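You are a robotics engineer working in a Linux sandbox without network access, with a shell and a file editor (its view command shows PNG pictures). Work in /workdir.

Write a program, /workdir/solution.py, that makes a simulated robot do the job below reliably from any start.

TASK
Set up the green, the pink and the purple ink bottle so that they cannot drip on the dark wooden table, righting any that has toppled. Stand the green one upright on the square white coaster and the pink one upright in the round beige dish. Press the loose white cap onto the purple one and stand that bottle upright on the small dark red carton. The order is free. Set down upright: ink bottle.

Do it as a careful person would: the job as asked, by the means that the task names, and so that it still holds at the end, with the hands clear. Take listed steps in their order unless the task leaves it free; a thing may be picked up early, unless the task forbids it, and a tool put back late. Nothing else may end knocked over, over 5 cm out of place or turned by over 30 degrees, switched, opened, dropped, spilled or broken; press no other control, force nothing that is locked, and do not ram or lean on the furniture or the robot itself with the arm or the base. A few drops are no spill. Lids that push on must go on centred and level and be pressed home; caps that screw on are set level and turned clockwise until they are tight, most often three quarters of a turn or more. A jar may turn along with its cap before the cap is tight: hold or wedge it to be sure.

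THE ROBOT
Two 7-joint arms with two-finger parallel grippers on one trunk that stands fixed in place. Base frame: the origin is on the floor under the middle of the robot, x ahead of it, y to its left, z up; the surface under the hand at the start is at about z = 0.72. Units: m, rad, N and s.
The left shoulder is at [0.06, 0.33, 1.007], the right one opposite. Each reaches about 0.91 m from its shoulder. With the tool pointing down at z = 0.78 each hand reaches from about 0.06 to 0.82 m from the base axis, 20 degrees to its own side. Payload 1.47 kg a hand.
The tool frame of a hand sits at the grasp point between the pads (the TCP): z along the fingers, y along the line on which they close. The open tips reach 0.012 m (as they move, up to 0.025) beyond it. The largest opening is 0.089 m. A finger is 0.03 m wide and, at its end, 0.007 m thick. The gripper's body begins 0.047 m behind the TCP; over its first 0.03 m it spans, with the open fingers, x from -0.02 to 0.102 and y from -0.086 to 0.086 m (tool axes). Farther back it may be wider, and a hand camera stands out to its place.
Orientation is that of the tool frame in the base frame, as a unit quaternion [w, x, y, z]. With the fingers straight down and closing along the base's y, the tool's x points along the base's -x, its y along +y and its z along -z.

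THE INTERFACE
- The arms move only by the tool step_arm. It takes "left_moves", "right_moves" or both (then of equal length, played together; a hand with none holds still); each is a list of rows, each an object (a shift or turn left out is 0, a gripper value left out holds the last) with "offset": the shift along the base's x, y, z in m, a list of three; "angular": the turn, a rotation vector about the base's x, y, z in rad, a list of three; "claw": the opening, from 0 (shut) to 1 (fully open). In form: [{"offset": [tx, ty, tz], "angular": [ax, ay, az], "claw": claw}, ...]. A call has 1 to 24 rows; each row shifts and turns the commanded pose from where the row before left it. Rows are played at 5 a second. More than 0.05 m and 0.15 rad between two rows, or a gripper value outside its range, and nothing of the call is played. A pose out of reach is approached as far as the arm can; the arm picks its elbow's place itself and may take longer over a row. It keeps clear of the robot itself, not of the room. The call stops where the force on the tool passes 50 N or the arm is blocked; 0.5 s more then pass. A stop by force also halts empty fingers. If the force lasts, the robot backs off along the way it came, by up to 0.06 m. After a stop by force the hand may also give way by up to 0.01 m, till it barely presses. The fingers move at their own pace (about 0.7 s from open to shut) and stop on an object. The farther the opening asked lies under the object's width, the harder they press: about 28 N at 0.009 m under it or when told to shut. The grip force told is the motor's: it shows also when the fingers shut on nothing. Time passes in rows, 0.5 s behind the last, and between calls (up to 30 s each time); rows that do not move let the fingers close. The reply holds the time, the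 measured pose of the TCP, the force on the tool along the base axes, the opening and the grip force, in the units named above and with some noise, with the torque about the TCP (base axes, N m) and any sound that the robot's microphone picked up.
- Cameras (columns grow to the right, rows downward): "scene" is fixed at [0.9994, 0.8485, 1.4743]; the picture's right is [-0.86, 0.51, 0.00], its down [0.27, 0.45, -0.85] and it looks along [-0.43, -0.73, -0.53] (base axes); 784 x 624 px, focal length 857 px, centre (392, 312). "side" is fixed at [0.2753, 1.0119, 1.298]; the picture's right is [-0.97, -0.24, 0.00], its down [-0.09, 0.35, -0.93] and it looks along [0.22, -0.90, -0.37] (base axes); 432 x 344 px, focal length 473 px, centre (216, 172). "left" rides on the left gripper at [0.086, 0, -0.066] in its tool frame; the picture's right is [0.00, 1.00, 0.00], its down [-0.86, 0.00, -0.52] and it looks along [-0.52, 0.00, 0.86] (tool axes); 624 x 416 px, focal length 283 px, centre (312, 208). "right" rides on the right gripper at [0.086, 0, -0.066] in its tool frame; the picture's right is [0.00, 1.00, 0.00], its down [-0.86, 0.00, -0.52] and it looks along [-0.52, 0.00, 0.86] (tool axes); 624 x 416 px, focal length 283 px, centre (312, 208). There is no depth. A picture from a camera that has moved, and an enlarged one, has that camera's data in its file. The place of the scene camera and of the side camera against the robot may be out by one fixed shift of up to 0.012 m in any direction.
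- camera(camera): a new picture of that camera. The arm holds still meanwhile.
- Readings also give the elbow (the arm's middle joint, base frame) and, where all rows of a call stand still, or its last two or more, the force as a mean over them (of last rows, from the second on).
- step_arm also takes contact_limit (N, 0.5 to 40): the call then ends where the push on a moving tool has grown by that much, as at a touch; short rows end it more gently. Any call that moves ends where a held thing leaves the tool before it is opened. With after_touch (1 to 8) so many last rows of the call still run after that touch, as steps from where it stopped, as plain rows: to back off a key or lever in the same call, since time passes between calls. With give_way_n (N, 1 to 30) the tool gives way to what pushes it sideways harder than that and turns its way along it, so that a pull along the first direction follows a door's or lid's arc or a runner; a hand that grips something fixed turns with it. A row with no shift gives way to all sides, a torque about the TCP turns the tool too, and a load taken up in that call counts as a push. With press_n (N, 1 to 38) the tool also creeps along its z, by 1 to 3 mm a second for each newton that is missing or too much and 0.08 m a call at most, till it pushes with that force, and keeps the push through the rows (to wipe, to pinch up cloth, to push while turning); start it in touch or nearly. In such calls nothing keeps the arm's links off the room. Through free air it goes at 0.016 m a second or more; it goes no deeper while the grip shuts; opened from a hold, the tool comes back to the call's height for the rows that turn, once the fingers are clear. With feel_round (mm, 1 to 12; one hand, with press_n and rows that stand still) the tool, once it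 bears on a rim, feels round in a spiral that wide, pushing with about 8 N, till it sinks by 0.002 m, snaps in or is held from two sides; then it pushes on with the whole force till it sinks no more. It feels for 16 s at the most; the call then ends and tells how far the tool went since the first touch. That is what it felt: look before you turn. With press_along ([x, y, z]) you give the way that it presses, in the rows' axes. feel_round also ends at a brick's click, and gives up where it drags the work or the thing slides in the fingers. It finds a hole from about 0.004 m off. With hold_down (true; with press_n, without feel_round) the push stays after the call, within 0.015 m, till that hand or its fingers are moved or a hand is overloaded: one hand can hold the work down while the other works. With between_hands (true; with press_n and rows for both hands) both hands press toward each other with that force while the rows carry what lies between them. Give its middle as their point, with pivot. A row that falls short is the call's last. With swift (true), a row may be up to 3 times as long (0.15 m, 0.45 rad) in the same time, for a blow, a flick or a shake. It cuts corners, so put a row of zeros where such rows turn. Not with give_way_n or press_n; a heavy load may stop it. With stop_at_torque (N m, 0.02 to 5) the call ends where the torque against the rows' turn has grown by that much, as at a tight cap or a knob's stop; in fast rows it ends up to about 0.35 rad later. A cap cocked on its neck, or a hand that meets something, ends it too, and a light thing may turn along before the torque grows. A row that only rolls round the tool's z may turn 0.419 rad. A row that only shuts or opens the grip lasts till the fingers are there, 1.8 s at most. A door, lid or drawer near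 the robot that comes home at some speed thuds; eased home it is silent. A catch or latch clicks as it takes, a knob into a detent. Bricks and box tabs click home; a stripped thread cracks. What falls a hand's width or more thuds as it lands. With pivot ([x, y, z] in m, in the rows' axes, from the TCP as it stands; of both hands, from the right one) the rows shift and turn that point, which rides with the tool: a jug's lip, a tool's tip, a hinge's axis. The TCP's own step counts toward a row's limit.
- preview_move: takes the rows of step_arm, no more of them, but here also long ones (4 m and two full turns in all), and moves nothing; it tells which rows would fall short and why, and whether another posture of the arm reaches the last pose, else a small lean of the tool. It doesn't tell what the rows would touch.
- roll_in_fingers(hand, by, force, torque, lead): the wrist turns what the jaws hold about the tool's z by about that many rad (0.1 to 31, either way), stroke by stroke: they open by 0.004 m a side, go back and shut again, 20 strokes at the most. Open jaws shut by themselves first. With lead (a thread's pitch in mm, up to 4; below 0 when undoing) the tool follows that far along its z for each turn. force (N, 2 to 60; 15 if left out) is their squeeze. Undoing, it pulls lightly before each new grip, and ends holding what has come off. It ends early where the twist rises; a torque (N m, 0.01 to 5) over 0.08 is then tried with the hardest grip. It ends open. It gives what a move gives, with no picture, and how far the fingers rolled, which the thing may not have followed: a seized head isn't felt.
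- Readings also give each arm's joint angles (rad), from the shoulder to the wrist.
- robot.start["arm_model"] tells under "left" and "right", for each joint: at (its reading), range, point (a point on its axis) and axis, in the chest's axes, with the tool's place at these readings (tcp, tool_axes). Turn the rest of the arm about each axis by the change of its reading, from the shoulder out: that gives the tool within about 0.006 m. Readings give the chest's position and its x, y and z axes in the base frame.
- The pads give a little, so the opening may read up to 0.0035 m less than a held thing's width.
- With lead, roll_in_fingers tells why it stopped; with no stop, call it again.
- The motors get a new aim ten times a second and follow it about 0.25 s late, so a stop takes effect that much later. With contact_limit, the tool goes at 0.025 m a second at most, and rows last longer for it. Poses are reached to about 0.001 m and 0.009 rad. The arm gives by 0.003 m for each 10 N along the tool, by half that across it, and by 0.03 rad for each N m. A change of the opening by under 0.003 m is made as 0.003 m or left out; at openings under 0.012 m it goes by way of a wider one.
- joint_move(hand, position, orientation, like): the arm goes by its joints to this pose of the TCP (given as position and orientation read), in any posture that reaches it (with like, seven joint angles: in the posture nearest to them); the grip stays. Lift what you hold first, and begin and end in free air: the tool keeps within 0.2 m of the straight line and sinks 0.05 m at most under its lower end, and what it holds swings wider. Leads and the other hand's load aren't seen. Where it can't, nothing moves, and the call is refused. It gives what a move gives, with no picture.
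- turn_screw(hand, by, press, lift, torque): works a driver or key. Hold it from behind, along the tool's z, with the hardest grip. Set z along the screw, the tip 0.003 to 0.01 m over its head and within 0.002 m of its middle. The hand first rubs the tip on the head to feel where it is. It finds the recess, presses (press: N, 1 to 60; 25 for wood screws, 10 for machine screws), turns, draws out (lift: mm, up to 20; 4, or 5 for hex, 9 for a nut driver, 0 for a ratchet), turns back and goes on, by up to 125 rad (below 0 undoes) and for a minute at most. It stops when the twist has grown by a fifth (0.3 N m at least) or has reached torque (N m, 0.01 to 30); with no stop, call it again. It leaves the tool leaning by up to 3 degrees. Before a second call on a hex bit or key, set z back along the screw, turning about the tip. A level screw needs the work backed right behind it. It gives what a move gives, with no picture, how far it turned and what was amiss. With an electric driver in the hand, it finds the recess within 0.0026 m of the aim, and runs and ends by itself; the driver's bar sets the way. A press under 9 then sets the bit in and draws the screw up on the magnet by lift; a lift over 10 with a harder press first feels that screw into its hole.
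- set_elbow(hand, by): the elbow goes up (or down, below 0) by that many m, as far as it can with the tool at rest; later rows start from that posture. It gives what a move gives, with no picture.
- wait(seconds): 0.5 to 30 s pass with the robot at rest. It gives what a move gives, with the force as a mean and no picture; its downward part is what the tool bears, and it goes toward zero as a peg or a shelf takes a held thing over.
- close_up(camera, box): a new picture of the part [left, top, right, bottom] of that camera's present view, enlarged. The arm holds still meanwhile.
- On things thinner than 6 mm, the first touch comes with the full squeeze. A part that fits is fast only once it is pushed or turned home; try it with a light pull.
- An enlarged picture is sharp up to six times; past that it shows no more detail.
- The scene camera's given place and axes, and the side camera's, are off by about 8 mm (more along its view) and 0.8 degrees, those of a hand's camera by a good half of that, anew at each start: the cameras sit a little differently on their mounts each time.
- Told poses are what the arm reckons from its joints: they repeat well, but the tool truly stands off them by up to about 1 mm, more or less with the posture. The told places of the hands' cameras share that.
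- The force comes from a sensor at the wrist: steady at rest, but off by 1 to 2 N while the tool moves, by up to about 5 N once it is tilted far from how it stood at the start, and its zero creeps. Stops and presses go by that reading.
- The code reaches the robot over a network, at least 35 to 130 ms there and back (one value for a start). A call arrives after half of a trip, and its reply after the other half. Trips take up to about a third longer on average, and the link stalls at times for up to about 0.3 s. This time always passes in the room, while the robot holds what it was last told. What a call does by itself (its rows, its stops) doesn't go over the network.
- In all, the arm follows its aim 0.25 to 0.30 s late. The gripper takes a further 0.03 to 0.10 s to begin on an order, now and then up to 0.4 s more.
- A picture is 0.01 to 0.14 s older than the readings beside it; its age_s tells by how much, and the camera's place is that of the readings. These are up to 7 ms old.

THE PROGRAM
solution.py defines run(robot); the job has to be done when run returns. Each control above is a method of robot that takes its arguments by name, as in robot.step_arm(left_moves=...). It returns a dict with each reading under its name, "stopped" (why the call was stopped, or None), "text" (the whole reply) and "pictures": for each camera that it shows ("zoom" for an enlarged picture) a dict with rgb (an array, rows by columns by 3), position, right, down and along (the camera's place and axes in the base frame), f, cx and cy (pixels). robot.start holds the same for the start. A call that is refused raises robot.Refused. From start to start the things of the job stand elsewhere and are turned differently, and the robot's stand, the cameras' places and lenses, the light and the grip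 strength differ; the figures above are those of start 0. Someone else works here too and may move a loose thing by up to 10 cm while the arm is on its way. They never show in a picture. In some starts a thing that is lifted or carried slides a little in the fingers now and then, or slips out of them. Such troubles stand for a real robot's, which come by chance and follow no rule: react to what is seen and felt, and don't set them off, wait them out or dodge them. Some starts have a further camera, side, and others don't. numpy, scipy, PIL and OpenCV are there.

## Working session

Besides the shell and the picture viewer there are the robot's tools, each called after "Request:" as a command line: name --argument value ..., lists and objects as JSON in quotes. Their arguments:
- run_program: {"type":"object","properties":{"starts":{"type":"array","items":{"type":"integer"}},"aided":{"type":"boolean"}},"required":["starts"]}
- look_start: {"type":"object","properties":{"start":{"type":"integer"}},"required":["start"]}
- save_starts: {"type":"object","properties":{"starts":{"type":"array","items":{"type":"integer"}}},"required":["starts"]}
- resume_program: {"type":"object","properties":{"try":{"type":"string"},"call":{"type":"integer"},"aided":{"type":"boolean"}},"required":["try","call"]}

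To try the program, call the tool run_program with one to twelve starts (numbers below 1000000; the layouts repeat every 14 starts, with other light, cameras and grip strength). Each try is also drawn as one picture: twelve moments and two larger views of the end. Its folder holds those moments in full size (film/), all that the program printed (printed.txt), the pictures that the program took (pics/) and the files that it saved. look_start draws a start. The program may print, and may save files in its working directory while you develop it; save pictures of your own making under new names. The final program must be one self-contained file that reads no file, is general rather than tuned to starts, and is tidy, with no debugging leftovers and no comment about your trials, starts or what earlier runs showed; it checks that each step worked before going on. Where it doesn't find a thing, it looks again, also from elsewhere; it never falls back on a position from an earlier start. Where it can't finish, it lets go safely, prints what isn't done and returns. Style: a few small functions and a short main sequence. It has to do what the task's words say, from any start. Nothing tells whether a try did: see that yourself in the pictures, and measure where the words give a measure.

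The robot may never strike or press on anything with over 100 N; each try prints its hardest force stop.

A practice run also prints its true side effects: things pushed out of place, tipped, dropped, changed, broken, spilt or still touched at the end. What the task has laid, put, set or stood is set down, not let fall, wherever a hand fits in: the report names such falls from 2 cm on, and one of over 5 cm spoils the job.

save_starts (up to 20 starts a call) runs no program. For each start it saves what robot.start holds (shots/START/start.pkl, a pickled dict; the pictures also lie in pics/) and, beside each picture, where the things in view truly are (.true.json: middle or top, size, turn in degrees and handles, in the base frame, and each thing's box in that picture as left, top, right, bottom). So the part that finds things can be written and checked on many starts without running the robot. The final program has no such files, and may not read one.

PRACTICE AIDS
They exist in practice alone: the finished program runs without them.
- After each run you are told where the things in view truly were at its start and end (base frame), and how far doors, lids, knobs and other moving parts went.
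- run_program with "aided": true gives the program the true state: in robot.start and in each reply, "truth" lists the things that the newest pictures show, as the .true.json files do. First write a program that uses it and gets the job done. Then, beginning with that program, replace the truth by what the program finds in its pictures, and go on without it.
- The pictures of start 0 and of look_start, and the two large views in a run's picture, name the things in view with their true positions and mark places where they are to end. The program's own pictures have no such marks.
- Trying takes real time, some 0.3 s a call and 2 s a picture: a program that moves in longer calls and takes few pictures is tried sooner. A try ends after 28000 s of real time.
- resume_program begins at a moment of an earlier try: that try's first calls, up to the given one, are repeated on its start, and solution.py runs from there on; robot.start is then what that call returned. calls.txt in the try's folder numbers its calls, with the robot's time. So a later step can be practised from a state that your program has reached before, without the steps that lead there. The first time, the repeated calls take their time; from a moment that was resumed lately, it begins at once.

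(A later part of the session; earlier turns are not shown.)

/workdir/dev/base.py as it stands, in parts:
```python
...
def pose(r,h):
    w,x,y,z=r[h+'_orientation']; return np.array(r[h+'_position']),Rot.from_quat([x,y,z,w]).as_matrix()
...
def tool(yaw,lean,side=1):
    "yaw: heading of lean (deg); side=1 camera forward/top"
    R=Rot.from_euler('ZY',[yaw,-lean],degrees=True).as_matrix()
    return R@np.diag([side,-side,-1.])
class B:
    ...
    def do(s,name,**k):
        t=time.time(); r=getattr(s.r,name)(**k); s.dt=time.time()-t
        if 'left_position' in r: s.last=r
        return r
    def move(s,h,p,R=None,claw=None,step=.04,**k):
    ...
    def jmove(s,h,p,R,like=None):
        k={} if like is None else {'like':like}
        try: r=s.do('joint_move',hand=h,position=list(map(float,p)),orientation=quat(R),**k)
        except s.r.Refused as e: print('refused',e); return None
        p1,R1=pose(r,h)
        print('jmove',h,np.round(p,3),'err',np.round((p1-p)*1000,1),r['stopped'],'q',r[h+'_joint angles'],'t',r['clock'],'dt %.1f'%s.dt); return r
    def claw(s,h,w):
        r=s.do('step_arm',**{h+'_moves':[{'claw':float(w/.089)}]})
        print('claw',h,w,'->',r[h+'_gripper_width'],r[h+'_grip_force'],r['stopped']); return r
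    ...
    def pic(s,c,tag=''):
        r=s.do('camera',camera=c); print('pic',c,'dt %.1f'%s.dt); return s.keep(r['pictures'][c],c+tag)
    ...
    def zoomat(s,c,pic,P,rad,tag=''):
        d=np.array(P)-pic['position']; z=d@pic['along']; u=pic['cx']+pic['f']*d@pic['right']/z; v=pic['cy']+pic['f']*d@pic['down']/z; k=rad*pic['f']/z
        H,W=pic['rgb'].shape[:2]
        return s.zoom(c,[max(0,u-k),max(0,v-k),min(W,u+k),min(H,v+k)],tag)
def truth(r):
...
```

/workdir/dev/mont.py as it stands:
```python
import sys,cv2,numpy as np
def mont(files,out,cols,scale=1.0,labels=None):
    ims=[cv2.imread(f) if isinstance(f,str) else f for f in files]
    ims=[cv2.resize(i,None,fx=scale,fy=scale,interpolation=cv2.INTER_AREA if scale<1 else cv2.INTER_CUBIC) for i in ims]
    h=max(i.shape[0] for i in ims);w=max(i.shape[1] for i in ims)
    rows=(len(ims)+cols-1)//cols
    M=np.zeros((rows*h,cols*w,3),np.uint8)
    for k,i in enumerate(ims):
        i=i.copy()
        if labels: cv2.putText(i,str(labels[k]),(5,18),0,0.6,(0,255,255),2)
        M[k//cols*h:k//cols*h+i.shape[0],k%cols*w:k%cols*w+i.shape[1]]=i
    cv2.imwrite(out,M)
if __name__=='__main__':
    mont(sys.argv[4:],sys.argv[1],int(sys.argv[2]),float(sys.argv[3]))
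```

View /workdir/dev/m0.png

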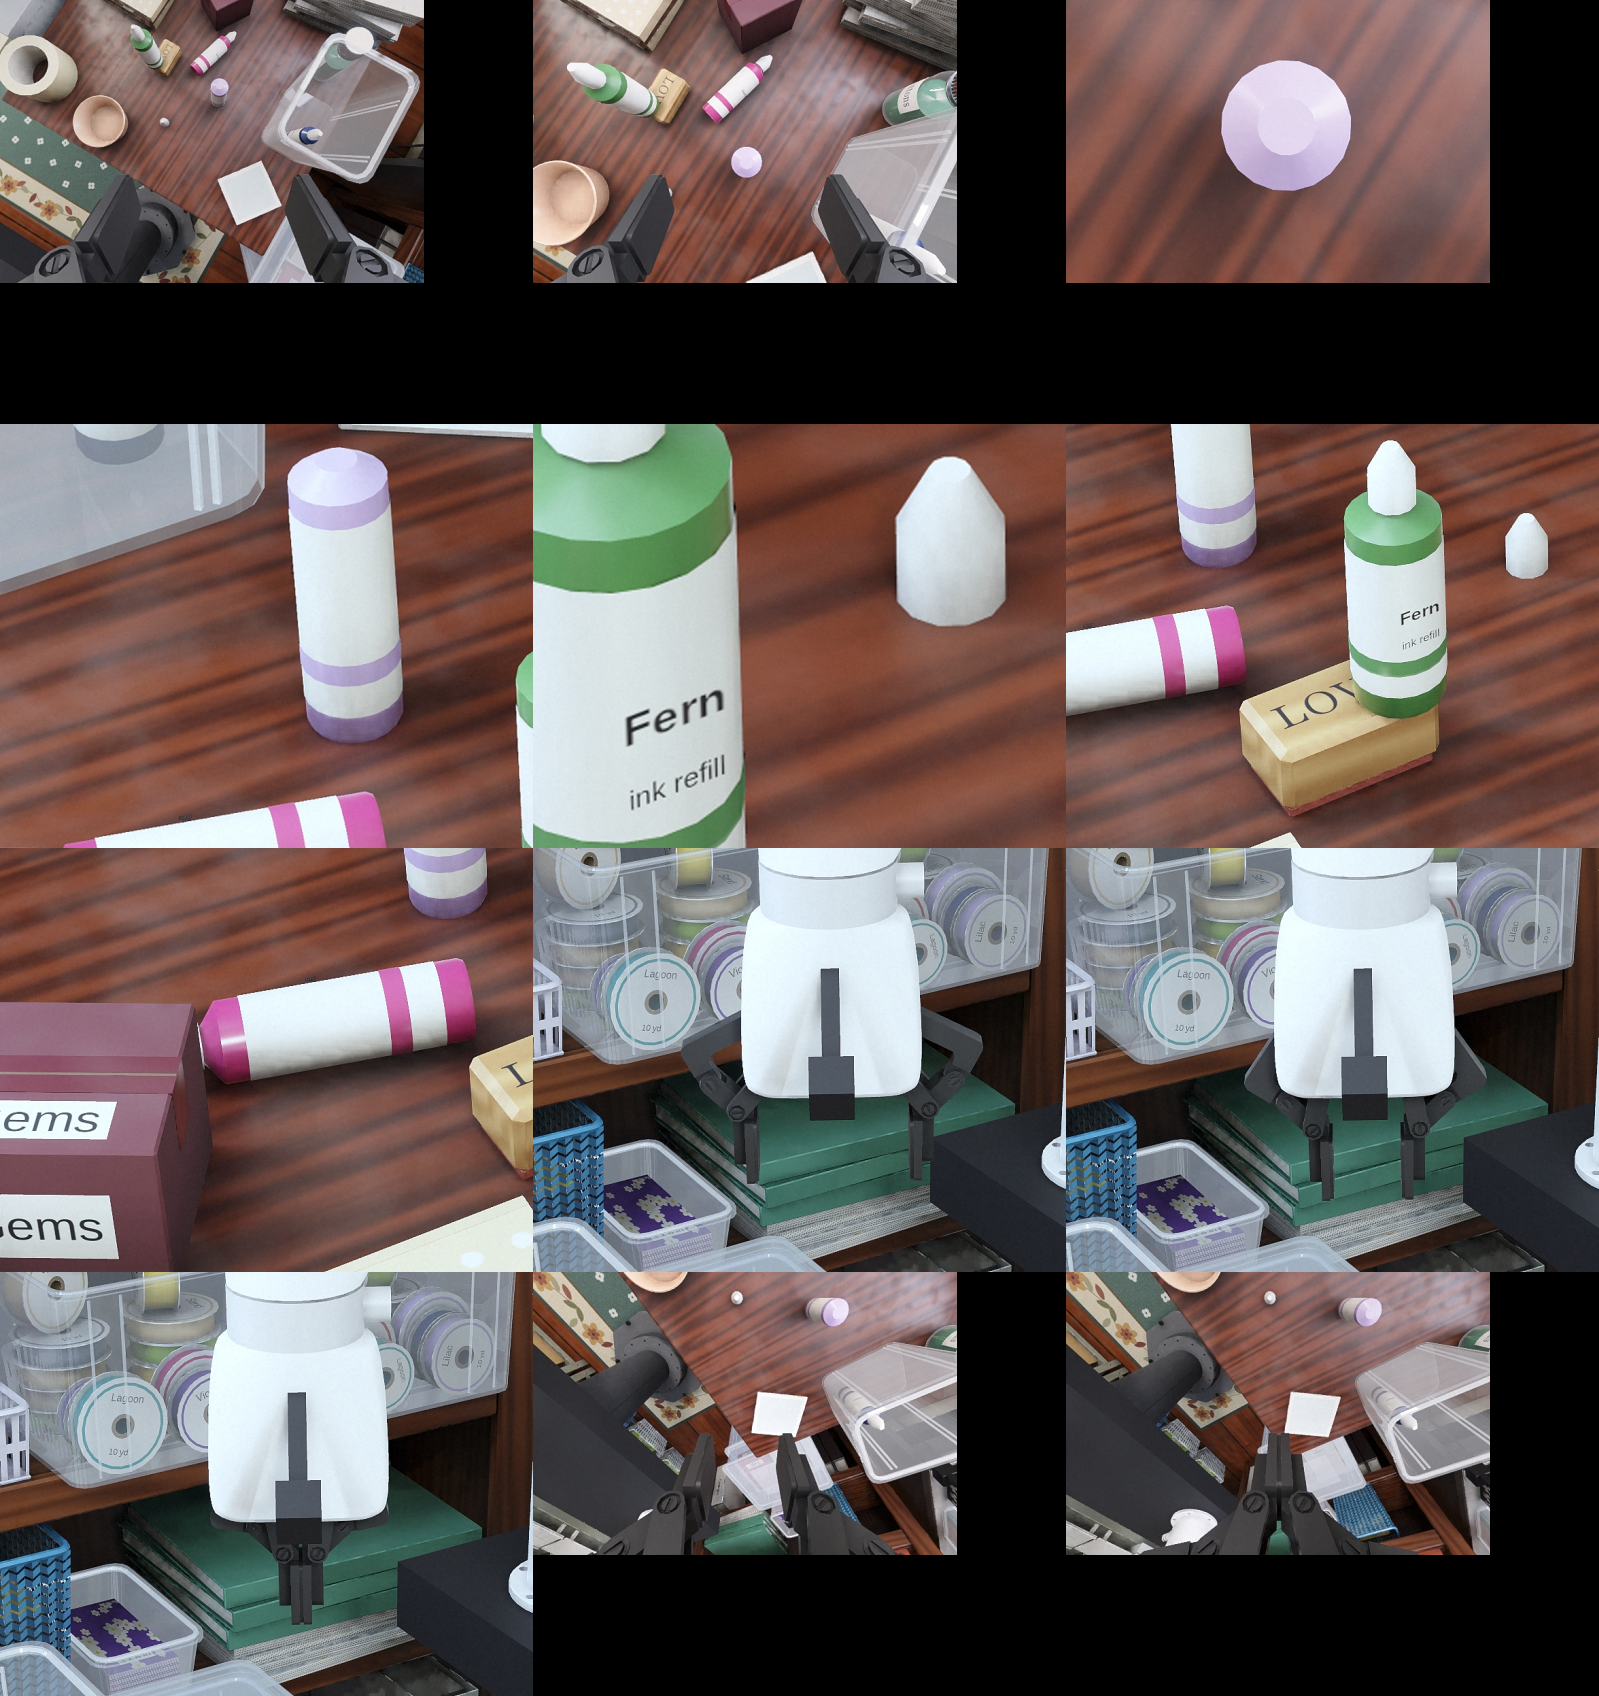

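```bash
cd /workdir; cat > dev/e2.py <<'E'
def show(r,h,tag=''):
    ex={k:v for k,v in r.items() if not k.startswith(('left_','right_','chest')) and k not in('pictures','text','truth')}
    print(tag,r[h+'_position'],r[h+'_ft_force'],r[h+'_moment'],r[h+'_gripper_width'],r[h+'_grip_force'],ex)
def run(robot):
    b=B(robot); T=truth(robot.start); h='right'
    pu=np.array(T['purple']['centre']); cap=np.array(T['cap']['centre'])
    b.move('left',[.38,.33,1.08])
    R=tool(0,0)
    b.jmove(h,[.5,-.05,1.0],R)
    b.move(h,cap+[0,0,.1],R,claw=.035/.089)
    b.move(h,[cap[0],cap[1],.747],R)
    b.move(h,[cap[0],cap[1],.747],R)
    b.claw(h,0.0)
    p=b.pic(h); b.zoomat(h,p,cap,.03)
    b.move(h,[cap[0],cap[1],.87],R)
    b.move(h,[pu[0],pu[1],.87],R)
    b.move(h,[pu[0],pu[1],.845],R)
    b.move(h,[pu[0],pu[1],.845],R)
    p=b.pic(h); b.zoomat(h,p,pu+[0,0,.05],.03)
    r=b.do('step_arm',right_moves=[{'offset':[0,0,-.002]}]*8,contact_limit=3); show(r,h,'touch')
    s=b.pic('scene'); b.zoomat('scene',s,pu+[0,0,.05],.04)
    for f in (5,10,15,20,28,36):
        r=b.do('step_arm',right_moves=[{}]*8,press_n=f); show(r,h,f'press {f}')
    b.zoomat('scene',s,pu+[0,0,.05],.04)
    p,_=pose(r,h)
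    r=b.move(h,p+[0,0,.03],R); show(r,h,'lifted')
    s=b.pic('scene'); b.zoomat('scene',s,pu+[0,0,.03],.08)
    print([t for t in b.last['truth'] if 'ink' in t['name']])
    r=b.do('step_arm',right_moves=[{'offset':[0,0,-.003]}]*12,contact_limit=3); show(r,h,'touch')
    b.claw(h,.04); b.move(h,p+[0,0,.1],R)
E
cat dev/base.py dev/e2.py > solution.py
```

```text
(no output)
```

Request:
run_program --starts '[0]' --aided true

```text
start 0: the program ran to its end; ended at 38 s after 30 calls; force stops 0; side effects: none; picture: runs/003_start0/film.png
truly, at the start (base frame, m): ink refill middle [0.62, 0.097, 0.79], turned -180.0 degrees; coaster blank middle [0.495, -0.184, 0.722], turned -127.0 degrees; ink refill middle [0.691, 0.017, 0.734], turned -106.0 degrees; sorting dish middle [0.471, 0.127, 0.738], turned -170.0 degrees; ink refill middle [0.622, -0.04, 0.765], turned 27.0 degrees; gems carton middle [0.798, 0.045, 0.75], turned 148.0 degrees; ink refill cap middle [0.625, -0.2, 0.825], turned 180.0 degrees; ink refill middle [0.625, -0.2, 0.769], turned 180.0 degrees; ink refill cap middle [0.62, 0.097, 0.841], turned -180.0 degrees; storage box middle [0.66, -0.2, 0.795], turned 180.0 degrees; packing tape middle [0.495, 0.285, 0.744], turned 180.0 degrees; ink refill cap middle [0.53, 0.03, 0.731], turned 180.0 degrees; lid middle [0.785, -0.19, 0.814], turned 180.0 degrees; rubber stamp middle [0.64, 0.09, 0.735], turned 180.0 degrees
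truly, at the end (base frame, m): ink refill middle [0.62, 0.097, 0.79], turned -180.0 degrees; coaster blank middle [0.495, -0.184, 0.722], turned -127.0 degrees; ink refill middle [0.691, 0.017, 0.734], turned -106.0 degrees; sorting dish middle [0.471, 0.127, 0.738], turned -170.0 degrees; ink refill middle [0.616, -0.04, 0.765], turned 27.0 degrees; gems carton middle [0.798, 0.045, 0.75], turned 148.0 degrees; ink refill cap middle [0.616, -0.04, 0.821], turned -180.0 degrees; ink refill cap middle [0.62, 0.097, 0.841], turned -180.0 degrees; ink refill cap middle [0.625, -0.2, 0.825], turned 180.0 degrees; storage box middle [0.66, -0.2, 0.795], turned 180.0 degrees; ink refill middle [0.625, -0.2, 0.769], turned 180.0 degrees; ink refill cap middle [0.745, 0.001, 0.734], turned -106.0 degrees; rubber stamp middle [0.64, 0.09, 0.735], turned 180.0 degrees; lid middle [0.785, -0.19, 0.814], turned 180.0 degrees; button jar middle [0.785, -0.19, 0.769], turned 180.0 degrees; paper pad middle [0.764, 0.219, 0.75], turned 179.0 degrees
55714), np.float64(326.37860006848956), np.float64(383.11657552701564)] (624, 784, 3) 9066.1 1402.0 -126.9 dt 0.8
move right [ 0.632 -0.037  0.864] err [ -9.8  -2.4 -30.1] 1.8 None q [0.611, 0.723, -0.185, 1.4, 0.145, 1.065, 0.393] F [0.6, 0.2, 1.7] w 0.0148 t 34.0 dt 1.3 []
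lifted [0.6218, -0.0394, 0.8337] [0.6, 0.2, 1.7] [-0.01, -0.07, 0.01] 0.0148 28.1 {'stopped': None, 'clock': 34.0, "right joints allow a turn about the tool's z of": [2.967, -3.84]}
pic scene dt 0.7
zoom [np.float64(239.12672925215935), np.float64(307.07706277900144), np.float64(356.2499349192173), np.float64(424.2002684460594)] (624, 784, 3) 4571.8 896.0 26.7 dt 0.6
[{'name': 'ink refill', 'centre': [0.62, 0.097, 0.79], 'size': [0.031, 0.031, 0.08], 'yaw': -180.0, 'tilt': 0, 'foot_top_z': [0.75, 0.83]}, {'name': 'ink refill', 'centre': [0.691, 0.017, 0.734], 'size': [0.027, 0.027, 0.09], 'yaw': -106.0, 'tilt': 90, 'foot_top_z': [0.715, 0.752]}, {'name': 'ink refill', 'centre': [0.619, -0.04, 0.765], 'size': [0.027, 0.027, 0.09], 'yaw': 27.0, 'tilt': 2, 'foot_top_z': [0.72, 0.811]}, {'name': 'ink refill cap', 'centre': [0.621, -0.039, 0.822], 'size': [0.015, 0.015, 0.022], 'yaw': -180.0, 'tilt': 3, 'foot_top_z': [0.81, 0.833]}, {'name': 'ink refill cap', 'centre': [0.62, 0.097, 0.841], 'size': [0.015, 0.015, 0.022], 'yaw': -180.0, 'tilt': 0, 'foot_top_z': [0.83, 0.852]}, {'name': 'ink refill cap', 'centre': [0.625, -0.2, 0.825], 'size': [0.015, 0.015, 0.022], 'yaw': 180.0, 'tilt': 0, 'foot_top_z': [0.814, 0.836]}, {'name': 'ink refill cap', 'centre': [0.745, 0.001, 0.734], 'size': [0.015, 0.015, 0.022], 'yaw': -106.0, 'tilt': 90, 'foot_top_z': [0.723, 0.744]}, {'name': 'ink refill', 'centre': [0.625, -0.2, 0.769], 'size': [0.027, 0.027, 0.09], 'yaw': 180.0, 'tilt': 0, 'foot_top_z': [0.724, 0.814]}]
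touch [0.622, -0.0392, 0.8339] [-0.1, 0.1, 0.7] [-0.04, -0.01, 0.01] 0.0148 28.1 {'stopped': "stopped in row 2 (right hand): the force on the tool changed by as much as was asked; the commanded pose now lies on the row's line, as far along as the tool got", 'clock': 35.2, "right joints allow a turn about the tool's z of": [2.967, -3.84], 'stopped in row 2 (right hand)': "the force on the tool changed by as much as was asked; the commanded pose now lies on the row's line, as far along as the tool got"}
claw right 0.04 -> 0.0395 0.0 None
move right [ 0.632 -0.037  0.934] err [-1.  -0.5  0.5] 0.3 None q [0.6, 0.637, -0.19, 1.253, 0.117, 1.26, 0.408] F [0.1, 0.1, -0.5] w 0.0395 t 37.5 dt 1.4 []
```

```bash
cd /workdir; grep -v '^\(pic\|zoom\|\[\)' runs/003_start0/printed.txt | cut -c1-520; P=runs/003_start0/pics; python3 dev/mont.py dev/m0.png 3 0.5 $P/*_zoom.png
```

```text
move left [0.38 0.33 1.08] err [ 0.2 -0.7 -0.1] 0.0 None q [0.874, -0.698, -0.593, 2.194, -0.368, 1.555, -2.74] F [0.0, 0.1, -0.1] w 0.0888 t 2.4 dt 2.4 []
jmove right [ 0.5  -0.05  1.  ] err [-0.3 -0.1 -0.3] None q [0.86, 0.162, -0.318, 1.758, 0.052, 1.232, 0.531] t 6.5 dt 4.1
move right [0.53  0.03  0.831] err [ 0.7  0.1 -0.5] 0.1 None q [0.789, 0.564, -0.162, 1.677, 0.108, 0.911, 0.585] F [-0.1, -0.2, -0.8] w 0.0353 t 8.2 dt 2.2 []
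move right [0.53  0.03  0.747] err [0.2 1.  1.1] 0.2 None q [0.771, 0.707, -0.134, 1.703, 0.131, 0.738, 0.572] F [0.0, 0.6, 0.2] w 0.0353 t 9.4 dt 1.4 []
move right [0.53  0.03  0.747] err [-0.3 -1.6 -0.4] 0.2 None q [0.768, 0.705, -0.134, 1.712, 0.134, 0.731, 0.565] F [-0.1, 0.0, 0.2] w 0.0353 t 10.2 dt 0.9 []
claw right 0.0 -> 0.0148 27.8 None
move right [0.53 0.03 0.87] err [-0.4  0.4 -0.6] 0.2 None q [0.78, 0.508, -0.152, 1.644, 0.087, 0.998, 0.6] F [-0.2, 0.2, 0.0] w 0.0148 t 13.6 dt 3.5 []
move right [ 0.622 -0.04   0.87 ] err [-0.3  0.8  0.7] 0.1 None q [0.628, 0.654, -0.206, 1.41, 0.14, 1.093, 0.4] F [-0.4, 0.0, 0.1] w 0.0148 t 15.6 dt 3.5 []
move right [ 0.622 -0.04   0.845] err [ 0.7 -1.  -0.2] 0.2 None q [0.623, 0.684, -0.199, 1.438, 0.145, 1.035, 0.394] F [-0.3, 0.0, -0.5] w 0.0148 t 17.2 dt 2.6 []
move right [ 0.622 -0.04   0.845] err [-0.2 -0.3  0.7] 0.4 None q [0.623, 0.675, -0.197, 1.452, 0.148, 1.023, 0.391] F [-0.2, 0.2, -0.2] w 0.0148 t 18.1 dt 1.6 []
touch [0.6218, -0.0398, 0.8384] [0.2, 0.0, 0.7] [-0.01, 0.0, 0.0] 0.0148 27.3 {'stopped': "stopped in row 6 (right hand): the force on the tool changed by as much as was asked; the commanded pose now lies on the row's line, as far along as the tool got", 'clock': 19.9, "right joints allow a turn about the tool's z of": [2.967, -3.84], 'stopped in row 6 (right hand)': "the force on the tool changed by as much as was asked; the commanded pose now lies on the row's line, as far along as the tool got"}
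press 5 [0.6222, -0.0396, 0.8383] [-0.6, -0.6, 4.0] [0.0, -0.01, 0.0] 0.0148 27.9 {'stopped': None, 'clock': 22.2, "right joints allow a turn about the tool's z of": [2.967, -3.84]}
press 10 [0.6243, -0.0388, 0.8384] [-1.2, -0.8, 9.2] [-0.06, 0.04, 0.01] 0.0148 28.5 {'stopped': None, 'clock': 24.4, "right joints allow a turn about the tool's z of": [2.967, -3.84]}
press 15 [0.625, -0.0382, 0.8384] [-1.2, -1.4, 15.1] [-0.01, 0.04, 0.01] 0.0148 28.3 {'stopped': None, 'clock': 26.6, "right joints allow a turn about the tool's z of": [2.967, -3.84]}
press 20 [0.6259, -0.0379, 0.8374] [-2.0, -1.3, 19.7] [-0.1, 0.06, 0.0] 0.0148 27.6 {'stopped': None, 'clock': 28.8, "right joints allow a turn about the tool's z of": [2.967, -3.84], 'heard': 'snap'}
press 28 [0.6289, -0.0367, 0.8363] [-1.8, -1.8, 28.1] [-0.14, -0.02, 0.01] 0.0148 27.7 {'stopped': None, 'clock': 31.0, "right joints allow a turn about the tool's z of": [2.967, -3.84]}
press 36 [0.6316, -0.037, 0.8338] [-2.6, -3.0, 36.5] [-0.28, 0.11, -0.01] 0.0148 28.3 {'stopped': None, 'clock': 33.1, "right joints allow a turn about the tool's z of": [2.967, -3.84]}
move right [ 0.632 -0.037  0.864] err [ -9.8  -2.4 -30.1] 1.8 None q [0.611, 0.723, -0.185, 1.4, 0.145, 1.065, 0.393] F [0.6, 0.2, 1.7] w 0.0148 t 34.0 dt 1.3 []
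lifted [0.6218, -0.0394, 0.8337] [0.6, 0.2, 1.7] [-0.01, -0.07, 0.01] 0.0148 28.1 {'stopped': None, 'clock': 34.0, "right joints allow a turn about the tool's z of": [2.967, -3.84]}
touch [0.622, -0.0392, 0.8339] [-0.1, 0.1, 0.7] [-0.04, -0.01, 0.01] 0.0148 28.1 {'stopped': "stopped in row 2 (right hand): the force on the tool changed by as much as was asked; the commanded pose now lies on the row's line, as far along as the tool got", 'clock': 35.2, "right joints allow a turn about the tool's z of": [2.967, -3.84], 'stopped in row 2 (right hand)': "the force on the tool changed by as much as was asked; the commanded pose now lies on the row's line, as far along as the tool got"}
claw right 0.04 -> 0.0395 0.0 None
move right [ 0.632 -0.037  0.934] err [-1.  -0.5  0.5] 0.3 None q [0.6, 0.637, -0.19, 1.253, 0.117, 1.26, 0.408] F [0.1, 0.1, -0.5] w 0.0395 t 37.5 dt 1.4 []
```

View /workdir/dev/m0.png

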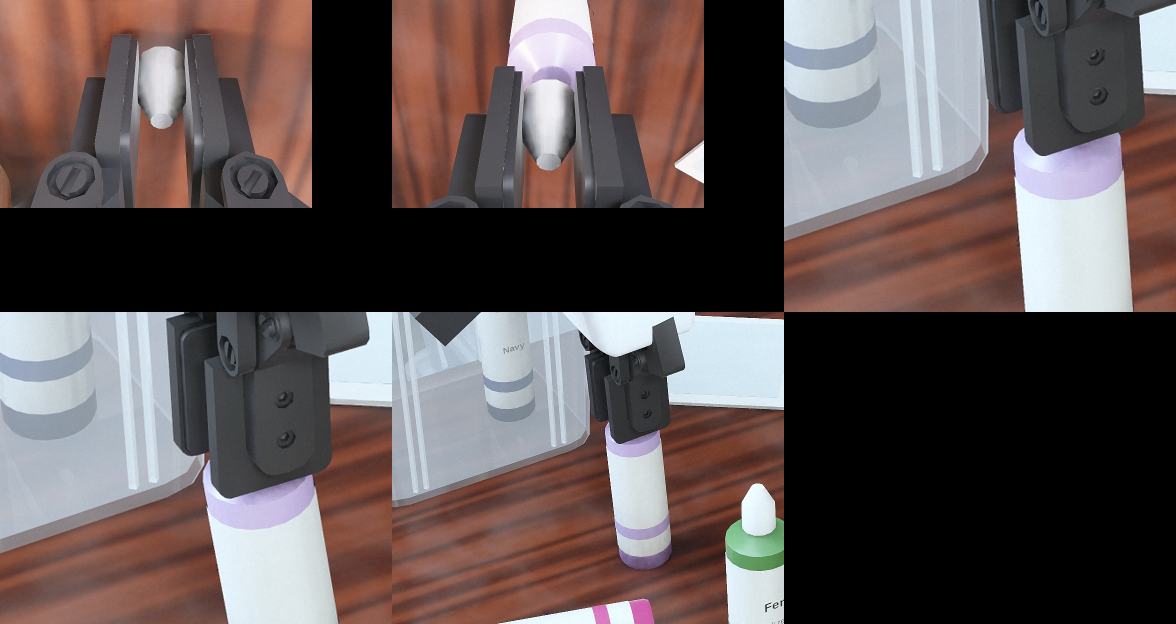

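```bash
cd /workdir; cat > dev/e3.py <<'E'
def show(r,h,tag=''):
    print(tag,r[h+'_position'],r[h+'_ft_force'],r[h+'_moment'],r[h+'_gripper_width'],r.get('heard'),(r['stopped'] or '')[:30],'tilt %.1f'%np.degrees(np.arccos(-pose(r,h)[1][2,2])))
def fine(b,h,p,R):
    b.move(h,p,R)
    for i in range(3):
        e=np.array(p)-pose(b.last,h)[0]
        if np.linalg.norm(e[:2])<.0005: break
        r=b.do('step_arm',**{h+'_moves':[{'offset':(.6*e).tolist()},{}]}); print('  fine',np.round((np.array(p)-pose(b.last,h)[0])*1000,1))
def run(robot):
    b=B(robot); T=truth(robot.start); h='right'
    pu=np.array(T['purple']['centre']); cap=np.array(T['cap']['centre'])
    b.move('left',[.38,.33,1.08])
    R=tool(0,0)
    b.jmove(h,[.5,-.05,1.0],R)
    b.move(h,cap+[0,0,.1],R,claw=.035/.089)
    fine(b,h,[cap[0],cap[1],.747],R)
    b.claw(h,0.0)
    off=cap[0]-pose(b.last,h)[0][0]; print('off',off)
    b.move(h,[cap[0],cap[1],.87],R)
    b.move(h,[pu[0],pu[1],.87],R)
    for dx in (.0045,.0035,.0025,.0015,0):
        b.pic('scene'); T=truth(b.last); print(T.get('purple')); pu=np.array(T['purple']['centre'])
        fine(b,h,[pu[0]+dx-off,pu[1],.843],R)
        r=b.do('step_arm',right_moves=[{'offset':[0,0,-.0015]}]*8,contact_limit=2); show(r,h,f'touch {dx}')
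        p0,R0=pose(r,h); tot=np.zeros(3); totw=np.zeros(3); snap=False
        for i in range(16):
            p,R1=pose(r,h); e=p0-p; e[2]=-.002; w=Rot.from_matrix(R0@R1.T).as_rotvec()*.7; tot+=e; totw+=w
            r=b.do('step_arm',right_moves=[{'offset':e.tolist(),'angular':w.tolist()},{}]); show(r,h,f' press {np.round(tot*1000,1)}')
            if r.get('heard'): snap=True;break
            if r[h+'_ft_force'][2]>30: break
        r=b.do('step_arm',right_moves=[{'offset':(-tot/3).tolist(),'angular':(-totw/3).tolist()}]*3); show(r,h,'back')
        if snap: break
        b.move(h,p0+[0,0,.01],R)
    b.claw(h,.04); b.move(h,p0+[0,0,.1],R)
    s=b.pic('scene'); b.zoomat('scene',s,pu+[0,0,.05],.04); print([t for t in b.last['truth'] if 'cap' in t['name'] and abs(t['centre'][1]-pu[1])<.02],truth(b.last).get('purple'))
E
cat dev/base.py dev/e3.py > solution.py
```

```text
(no output)
```

Request:
run_program --starts '[0,6,8]' --aided true

```text
start 0: the program ran to its end; ended at 114 s after 108 calls; force stops 0; side effects: none; picture: runs/004_start0/film.png
truly, at the start (base frame, m): ink refill middle [0.62, 0.097, 0.79], turned -180.0 degrees; coaster blank middle [0.495, -0.184, 0.722], turned -127.0 degrees; ink refill middle [0.691, 0.017, 0.734], turned -106.0 degrees; sorting dish middle [0.471, 0.127, 0.738], turned -170.0 degrees; ink refill middle [0.622, -0.04, 0.765], turned 27.0 degrees; gems carton middle [0.798, 0.045, 0.75], turned 148.0 degrees; ink refill cap middle [0.625, -0.2, 0.825], turned 180.0 degrees; ink refill middle [0.625, -0.2, 0.769], turned 180.0 degrees; ink refill cap middle [0.62, 0.097, 0.841], turned -180.0 degrees; storage box middle [0.66, -0.2, 0.795], turned 180.0 degrees; packing tape middle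 [0.495, 0.285, 0.744], turned 180.0 degrees; ink refill cap middle [0.53, 0.03, 0.731], turned 180.0 degrees; lid middle [0.785, -0.19, 0.814], turned 180.0 degrees; rubber stamp middle [0.64, 0.09, 0.735], turned 180.0 degrees
truly, at the end (base frame, m): ink refill middle [0.62, 0.097, 0.79], turned -180.0 degrees; coaster blank middle [0.495, -0.184, 0.722], turned -127.0 degrees; ink refill middle [0.691, 0.017, 0.734], turned -106.0 degrees; sorting dish middle [0.471, 0.127, 0.738], turned -170.0 degrees; ink refill middle [0.622, -0.04, 0.765], turned 27.0 degrees; gems carton middle [0.798, 0.045, 0.75], turned 148.0 degrees; ink refill cap middle [0.62, 0.097, 0.841], turned -180.0 degrees; ink refill cap middle [0.625, -0.2, 0.825], turned 180.0 degrees; storage box middle [0.66, -0.2, 0.795], turned 180.0 degrees; ink refill middle [0.625, -0.2, 0.769], turned 180.0 degrees; ink refill cap middle [0.528, 0.03, 0.731], turned 180.0 degrees; rubber stamp middle [0.64, 0.09, 0.735], turned 180.0 degrees; ink refill cap middle [0.745, 0.001, 0.734], turned -106.0 degrees; lid middle [0.785, -0.19, 0.814], turned 180.0 degrees; button jar middle [0.785, -0.19, 0.769], turned 180.0 degrees; paper pad middle [0.764, 0.219, 0.75], turned 179.0 degrees
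0, 'tilt': 0, 'foot_top_z': [0.72, 0.81]}
move right [ 0.622 -0.04   0.843] err [-0.3  0.1  0. ] 0.3 None q [0.579, 0.681, -0.14, 1.445, 0.105, 1.025, 0.412] F [0.1, 0.2, 0.0] w 0.0 t 94.0 dt 1.0 []
touch 0 [0.6226, -0.0397, 0.8347] [0.4, 0.4, 0.6] [-0.06, 0.05, 0.0] 0.0 None stopped in row 8 (right hand): tilt 0.1
 press [ 0.  0. -2.] [0.6226, -0.0402, 0.8346] [0.4, 0.5, 3.0] [-0.02, 0.04, 0.02] 0.0 None  tilt 0.3
 press [ 0.   0.5 -4. ] [0.6229, -0.0387, 0.8344] [-0.7, -0.3, 6.3] [-0.04, 0.02, 0.01] 0.0 None  tilt 0.2
 press [-0.3 -0.5 -6. ] [0.6231, -0.0388, 0.8344] [-1.3, 0.8, 8.3] [-0.02, 0.05, -0.02] 0.0 None  tilt 0.4
 press [-0.8 -1.4 -8. ] [0.6232, -0.0389, 0.8344] [0.3, 1.1, 10.1] [-0.03, -0.01, -0.02] 0.0 None  tilt 0.4
 press [ -1.4  -2.2 -10. ] [0.6231, -0.0391, 0.8344] [0.2, 1.6, 12.5] [-0.01, 0.02, -0.03] 0.0 None  tilt 0.5
 press [ -1.9  -2.8 -12. ] [0.6231, -0.0392, 0.8344] [-0.1, 2.1, 14.8] [0.0, 0.03, -0.02] 0.0 None  tilt 0.4
 press [ -2.4  -3.3 -14. ] [0.6233, -0.039, 0.8344] [-1.0, 1.7, 17.2] [-0.03, 0.02, 0.06] 0.0 None  tilt 0.4
 press [ -3.1  -4.  -16. ] [0.6233, -0.0389, 0.8344] [-0.7, 2.2, 19.7] [0.03, 0.04, -0.05] 0.0 None  tilt 0.1
 press [ -3.8  -4.8 -18. ] [0.6233, -0.0395, 0.8344] [0.9, 2.9, 21.1] [-0.02, -0.01, -0.06] 0.0 None  tilt 0.4
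 press [ -4.5  -5.  -20. ] [0.6233, -0.0392, 0.8344] [0.5, 3.3, 23.4] [0.01, 0.05, -0.03] 0.0 None  tilt 0.5
 press [ -5.2  -5.5 -22. ] [0.6233, -0.0391, 0.8344] [-0.2, 3.6, 25.9] [0.04, 0.05, -0.09] 0.0 None  tilt 0.3
 press [ -5.9  -6.1 -24. ] [0.6232, -0.0394, 0.8344] [1.1, 3.8, 27.9] [0.02, 0.03, -0.07] 0.0 None  tilt 0.5
 press [ -6.5  -6.4 -26. ] [0.6234, -0.0392, 0.8343] [0.1, 3.3, 30.3] [0.01, 0.05, -0.07] 0.0 None  tilt 0.5
back [0.622, -0.0401, 0.8347] [0.3, 0.3, 0.9] [-0.01, 0.03, 0.0] 0.0 None  tilt 0.4
move right [ 0.623 -0.04   0.845] err [ 0.2 -0.3 -0.7] 0.3 None q [0.578, 0.677, -0.138, 1.447, 0.101, 1.021, 0.421] F [-0.1, 0.4, -0.4] w 0.0 t 111.2 dt 1.7 []
claw right 0.04 -> 0.04 0.0 None
move right [ 0.623 -0.04   0.935] err [-0.5  0.2 -1.3] 0.4 None q [0.571, 0.604, -0.138, 1.302, 0.086, 1.244, 0.429] F [0.4, 0.0, -0.5] w 0.04 t 113.7 dt 1.3 []
pic scene dt 0.7
zoom [np.float64(267.28521000403106), np.float64(324.02318546255714), np.float64(326.37860006848956), np.float64(383.11657552701564)] (624, 784, 3) 9066.1 1402.0 -126.9 dt 0.6
[] {'name': 'ink refill', 'centre': [0.622, -0.04, 0.765], 'size': [0.027, 0.027, 0.09], 'yaw': 27.0, 'tilt': 0, 'foot_top_z': [0.72, 0.81]}

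start 6: the program ran to its end; ended at 68 s after 61 calls; force stops 0; side effects: none; picture: runs/004_start6/film.png
truly, at the start (base frame, m): ink refill middle [0.62, 0.047, 0.79], turned -180.0 degrees; coaster blank middle [0.547, -0.108, 0.722], turned -82.0 degrees; ink refill middle [0.608, -0.055, 0.734], turned -122.0 degrees; sorting dish middle [0.509, 0.086, 0.738], turned 2.0 degrees; ink refill middle [0.476, -0.019, 0.765], turned 158.0 degrees; gems carton middle [0.759, -0.016, 0.75], turned -156.0 degrees; ink refill cap middle [0.625, -0.25, 0.825], turned 180.0 degrees; ink refill middle [0.625, -0.25, 0.769], turned 180.0 degrees; storage box middle [0.66, -0.25, 0.795], turned 180.0 degrees; packing tape middle [0.495, 0.235, 0.744], turned 180.0 degrees; ink refill cap middle [0.62, 0.047, 0.841], turned -180.0 degrees; ink refill cap middle [0.655, -0.085, 0.734], turned -122.0 degrees; lid middle [0.785, -0.24, 0.814], turned 180.0 degrees; ink refill cap middle [0.53, -0.02, 0.731], turned 180.0 degrees; button jar middle [0.785, -0.24, 0.769], turned 180.0 degrees; rubber stamp middle [0.64, 0.04, 0.735], turned 180.0 degrees
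truly, at the end (base frame, m): ink refill middle [0.62, 0.047, 0.79], turned -180.0 degrees; coaster blank middle [0.547, -0.108, 0.722], turned -82.0 degrees; ink refill middle [0.608, -0.055, 0.734], turned -122.0 degrees; sorting dish middle [0.509, 0.086, 0.738], turned 2.0 degrees; ink refill middle [0.474, -0.02, 0.765], turned 158.0 degrees; gems carton middle [0.759, -0.016, 0.75], turned -156.0 degrees; ink refill cap middle [0.474, -0.02, 0.821], turned -180.0 degrees; ink refill cap middle [0.62, 0.047, 0.841], turned -180.0 degrees; rubber stamp middle [0.64, 0.04, 0.735], turned 180.0 degrees; ink refill cap middle [0.655, -0.085, 0.734], turned -122.0 degrees; ink refill cap middle [0.625, -0.25, 0.825], turned 180.0 degrees; packing tape middle [0.495, 0.235, 0.744], turned 180.0 degrees; ink refill middle [0.625, -0.25, 0.769], turned 180.0 degrees; storage box middle [0.66, -0.25, 0.795], turned 180.0 degrees; file folder middle [0.651, 0.541, 0.903], turned -133.0 degrees; paper pad middle [0.764, 0.169, 0.75], turned 179.0 degrees
20. ] [0.4804, -0.0176, 0.8334] [0.6, -1.9, 28.7] [-0.11, -0.01, 0.01] 0.0149 None  tilt 0.3
 press [ -6.4  -4.7 -22. ] [0.48, -0.0176, 0.8334] [1.0, -1.1, 31.5] [0.02, -0.02, 0.02] 0.0149 None  tilt 0.7
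back [0.4791, -0.019, 0.8336] [0.2, 0.0, 0.4] [0.02, 0.01, 0.01] 0.0149 None  tilt 0.3
move right [ 0.48  -0.018  0.844] err [0.3 0.3 0.3] 0.3 None q [0.026, 0.405, 0.661, 1.99, -0.328, 0.85, 0.866] F [0.5, -0.2, -0.3] w 0.0149 t 51.1 dt 1.8 []
pic scene dt 1.2
{'name': 'ink refill', 'centre': [0.476, -0.019, 0.765], 'size': [0.027, 0.027, 0.09], 'yaw': 158.0, 'tilt': 0, 'foot_top_z': [0.72, 0.81]}
move right [ 0.479 -0.019  0.843] err [-0.5  0.7 -0.8] 0.5 None q [0.033, 0.407, 0.658, 1.988, -0.333, 0.857, 0.871] F [-0.3, -0.3, -0.2] w 0.0149 t 52.2 dt 1.5 []
  fine [-0.1  0.8 -0.5]
  fine [-0.5 -0.2 -0.3]
  fine [ 0.6 -0.5  0.7]
touch 0.0025 [0.4785, -0.019, 0.8351] [0.0, -0.2, 0.3] [0.04, 0.02, 0.01] 0.0149 None stopped in row 7 (right hand): tilt 0.5
 press [ 0.  0. -2.] [0.4794, -0.0183, 0.8352] [-0.4, -0.2, 3.1] [0.05, -0.03, 0.01] 0.0149 None  tilt 0.4
 press [-0.9 -0.7 -4. ] [0.4779, -0.0185, 0.8349] [-0.5, -0.2, 6.5] [0.05, 0.0, 0.02] 0.0149 None  tilt 0.4
 press [-0.3 -1.2 -6. ] [0.4796, -0.0182, 0.8351] [-1.0, 0.0, 9.5] [0.05, 0.0, 0.01] 0.0149 None  tilt 0.3
 press [-1.4 -2.  -8. ] [0.479, -0.0184, 0.8349] [-1.0, 0.1, 12.6] [0.04, 0.04, 0.01] 0.0149 None  tilt 0.3
 press [ -1.9  -2.6 -10. ] [0.4797, -0.0181, 0.8351] [-1.1, -0.1, 15.2] [0.08, 0.07, 0.01] 0.0149 None  tilt 0.3
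 press [ -3.1  -3.5 -12. ] [0.4785, -0.0183, 0.8348] [-2.1, -0.6, 18.7] [0.07, 0.02, 0.01] 0.0149 None  tilt 0.4
 press [ -3.1  -4.2 -14. ] [0.478, -0.0187, 0.8338] [-2.0, 1.1, 19.2] [0.07, -0.01, 0.0] 0.0149 snap  tilt 0.3
back [0.4777, -0.0194, 0.8345] [0.1, -0.4, -0.8] [0.06, 0.01, 0.0] 0.0149 None  tilt 0.4
claw right 0.04 -> 0.0396 0.1 None
move right [ 0.478 -0.019  0.935] err [ 0.3  0.2 -0.9] 0.3 None q [-0.005, 0.257, 0.702, 1.887, -0.185, 1.063, 0.775] F [-0.2, -0.7, -0.4] w 0.0396 t 68.2 dt 2.2 []
pic scene dt 1.2
zoom [np.float64(362.82523467157864), np.float64(296.25697491875974), np.float64(420.25755678617077), np.float64(353.689297033352)] (624, 784, 3) 9384.2 402.9 175.2 dt 0.8
[{'name': 'ink refill cap', 'centre': [0.474, -0.02, 0.821], 'size': [0.015, 0.015, 0.022], 'yaw': -180.0, 'tilt': 0, 'foot_top_z': [0.81, 0.832]}] {'name': 'ink refill', 'centre': [0.474, -0.02, 0.765], 'size': [0.027, 0.027, 0.09], 'yaw': 158.0, 'tilt': 0, 'foot_top_z': [0.72, 0.81]}

start 8: the program ran to its end; ended at 108 s after 96 calls; force stops 0; side effects: none; picture: runs/004_start8/film.png
truly, at the start (base frame, m): ink refill middle [0.62, 0.097, 0.79], turned -180.0 degrees; coaster blank middle [0.587, -0.071, 0.722], turned -80.0 degrees; ink refill middle [0.697, 0.007, 0.734], turned 85.0 degrees; sorting dish middle [0.44, 0.128, 0.738], turned -103.0 degrees; ink refill middle [0.434, -0.163, 0.765], turned 154.0 degrees; gems carton middle [0.703, -0.043, 0.75], turned 175.0 degrees; ink refill cap middle [0.62, 0.097, 0.841], turned -180.0 degrees; packing tape middle [0.495, 0.285, 0.744], turned 180.0 degrees; ink refill cap middle [0.53, 0.03, 0.731], turned 180.0 degrees; ink refill cap middle [0.625, -0.2, 0.825], turned 180.0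 degrees; rubber stamp middle [0.64, 0.09, 0.735], turned 180.0 degrees; ink refill middle [0.625, -0.2, 0.769], turned 180.0 degrees; storage box middle [0.66, -0.2, 0.795], turned 180.0 degrees; paper pad middle [0.764, 0.219, 0.75], turned 179.0 degrees; paper pad middle [0.76, 0.223, 0.738], turned 178.0 degrees; lid middle [0.785, -0.19, 0.814], turned 180.0 degrees
truly, at the end (base frame, m): ink refill middle [0.62, 0.097, 0.79], turned -180.0 degrees; coaster blank middle [0.587, -0.071, 0.722], turned -80.0 degrees; ink refill middle [0.697, 0.007, 0.734], turned 85.0 degrees; sorting dish middle [0.44, 0.128, 0.738], turned -103.0 degrees; ink refill middle [0.431, -0.163, 0.765], turned 154.0 degrees; gems carton middle [0.703, -0.043, 0.75], turned 175.0 degrees; ink refill cap middle [0.431, -0.163, 0.821], turned -180.0 degrees; ink refill cap middle [0.625, -0.2, 0.825], turned 180.0 degrees; ink refill middle [0.625, -0.2, 0.769], turned 180.0 degrees; storage box middle [0.66, -0.2, 0.795], turned 180.0 degrees; ink refill cap middle [0.62, 0.097, 0.841], turned -180.0 degrees; packing tape middle [0.495, 0.285, 0.744], turned 180.0 degrees; lid middle [0.785, -0.19, 0.814], turned 180.0 degrees; rubber stamp middle [0.64, 0.09, 0.735], turned 180.0 degrees; button jar middle [0.785, -0.19, 0.769], turned 180.0 degrees; ink refill cap middle [0.753, 0.002, 0.734], turned 85.0 degrees
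-16. ] [0.4382, -0.1629, 0.8329] [1.6, -0.3, 24.0] [0.0, -0.11, 0.0] 0.0148 None  tilt 0.3
 press [ -6.5  -3.  -18. ] [0.4385, -0.1628, 0.8329] [1.3, -0.6, 27.2] [0.0, -0.1, 0.01] 0.0148 None  tilt 0.3
 press [ -7.6  -3.6 -20. ] [0.4387, -0.1631, 0.8329] [1.4, -0.4, 30.5] [-0.02, -0.07, 0.01] 0.0148 None  tilt 0.3
back [0.4376, -0.1629, 0.8351] [-0.1, 0.0, 2.7] [0.01, 0.0, 0.0] 0.0148 None  tilt 0.4
move right [ 0.437 -0.163  0.845] err [ 0.  -0.5  0.2] 0.3 None q [0.635, 0.002, -0.22, 2.426, -0.003, 0.712, 0.419] F [0.0, -0.1, 0.0] w 0.0148 t 91.5 dt 3.1 []
pic scene dt 0.9
{'name': 'ink refill', 'centre': [0.435, -0.163, 0.765], 'size': [0.027, 0.027, 0.09], 'yaw': 154.0, 'tilt': 0, 'foot_top_z': [0.72, 0.81]}
move right [ 0.435 -0.163  0.843] err [0.5 0.3 0. ] 0.4 None q [0.635, 0.005, -0.218, 2.428, 0.01, 0.71, 0.41] F [0.2, 0.0, 0.1] w 0.0148 t 92.6 dt 1.7 []
  fine [-0.5 -0.1  0.1]
  fine [ 1.3 -0.1  0.4]
  fine [-0.5  0.   0.1]
touch 0 [0.4355, -0.1633, 0.8352] [-0.2, -0.2, 0.8] [0.03, -0.02, 0.0] 0.0148 None stopped in row 8 (right hand): tilt 0.4
 press [ 0.  0. -2.] [0.4364, -0.1628, 0.8348] [-0.3, -0.4, 3.6] [0.03, -0.01, 0.0] 0.0148 None  tilt 0.3
 press [-0.9 -0.5 -4. ] [0.436, -0.1627, 0.8345] [-0.6, -0.4, 6.8] [-0.01, -0.02, 0.01] 0.0148 None  tilt 0.1
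 press [-1.4 -1.1 -6. ] [0.4355, -0.163, 0.8344] [-1.2, -0.4, 10.6] [0.02, -0.02, 0.0] 0.0148 None  tilt 0.1
 press [-1.4 -1.4 -8. ] [0.437, -0.1631, 0.8343] [-1.2, -0.5, 12.7] [0.01, -0.01, 0.0] 0.0148 None  tilt 0.4
 press [ -2.9  -1.6 -10. ] [0.4358, -0.163, 0.8341] [-1.9, -0.5, 16.2] [0.01, 0.0, 0.0] 0.0148 None  tilt 0.4
 press [ -3.2  -1.9 -12. ] [0.4369, -0.1631, 0.8335] [-1.4, -1.1, 18.7] [-0.01, -0.09, -0.01] 0.0148 snap  tilt 0.4
back [0.4353, -0.1635, 0.8346] [-0.1, -0.2, -0.4] [0.03, -0.01, 0.0] 0.0148 None  tilt 0.2
claw right 0.04 -> 0.0396 0.1 None
move right [ 0.436 -0.163  0.935] err [0.2 0.2 0.9] 0.1 None q [0.618, -0.161, -0.194, 2.306, -0.035, 0.995, 0.445] F [-0.1, -0.4, 0.0] w 0.0396 t 107.9 dt 1.4 []
pic scene dt 0.8
zoom [np.float64(279.2168295934776), np.float64(246.2815983046578), np.float64(344.94787629892966), np.float64(312.01264501010985)] (624, 784, 3) 7090.1 1153.1 624.0 dt 0.7
[{'name': 'ink refill cap', 'centre': [0.431, -0.163, 0.821], 'size': [0.015, 0.015, 0.022], 'yaw': -180.0, 'tilt': 0, 'foot_top_z': [0.81, 0.832]}] {'name': 'ink refill', 'centre': [0.431, -0.163, 0.765], 'size': [0.027, 0.027, 0.09], 'yaw': 154.0, 'tilt': 0, 'foot_top_z': [0.72, 0.81]}
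```

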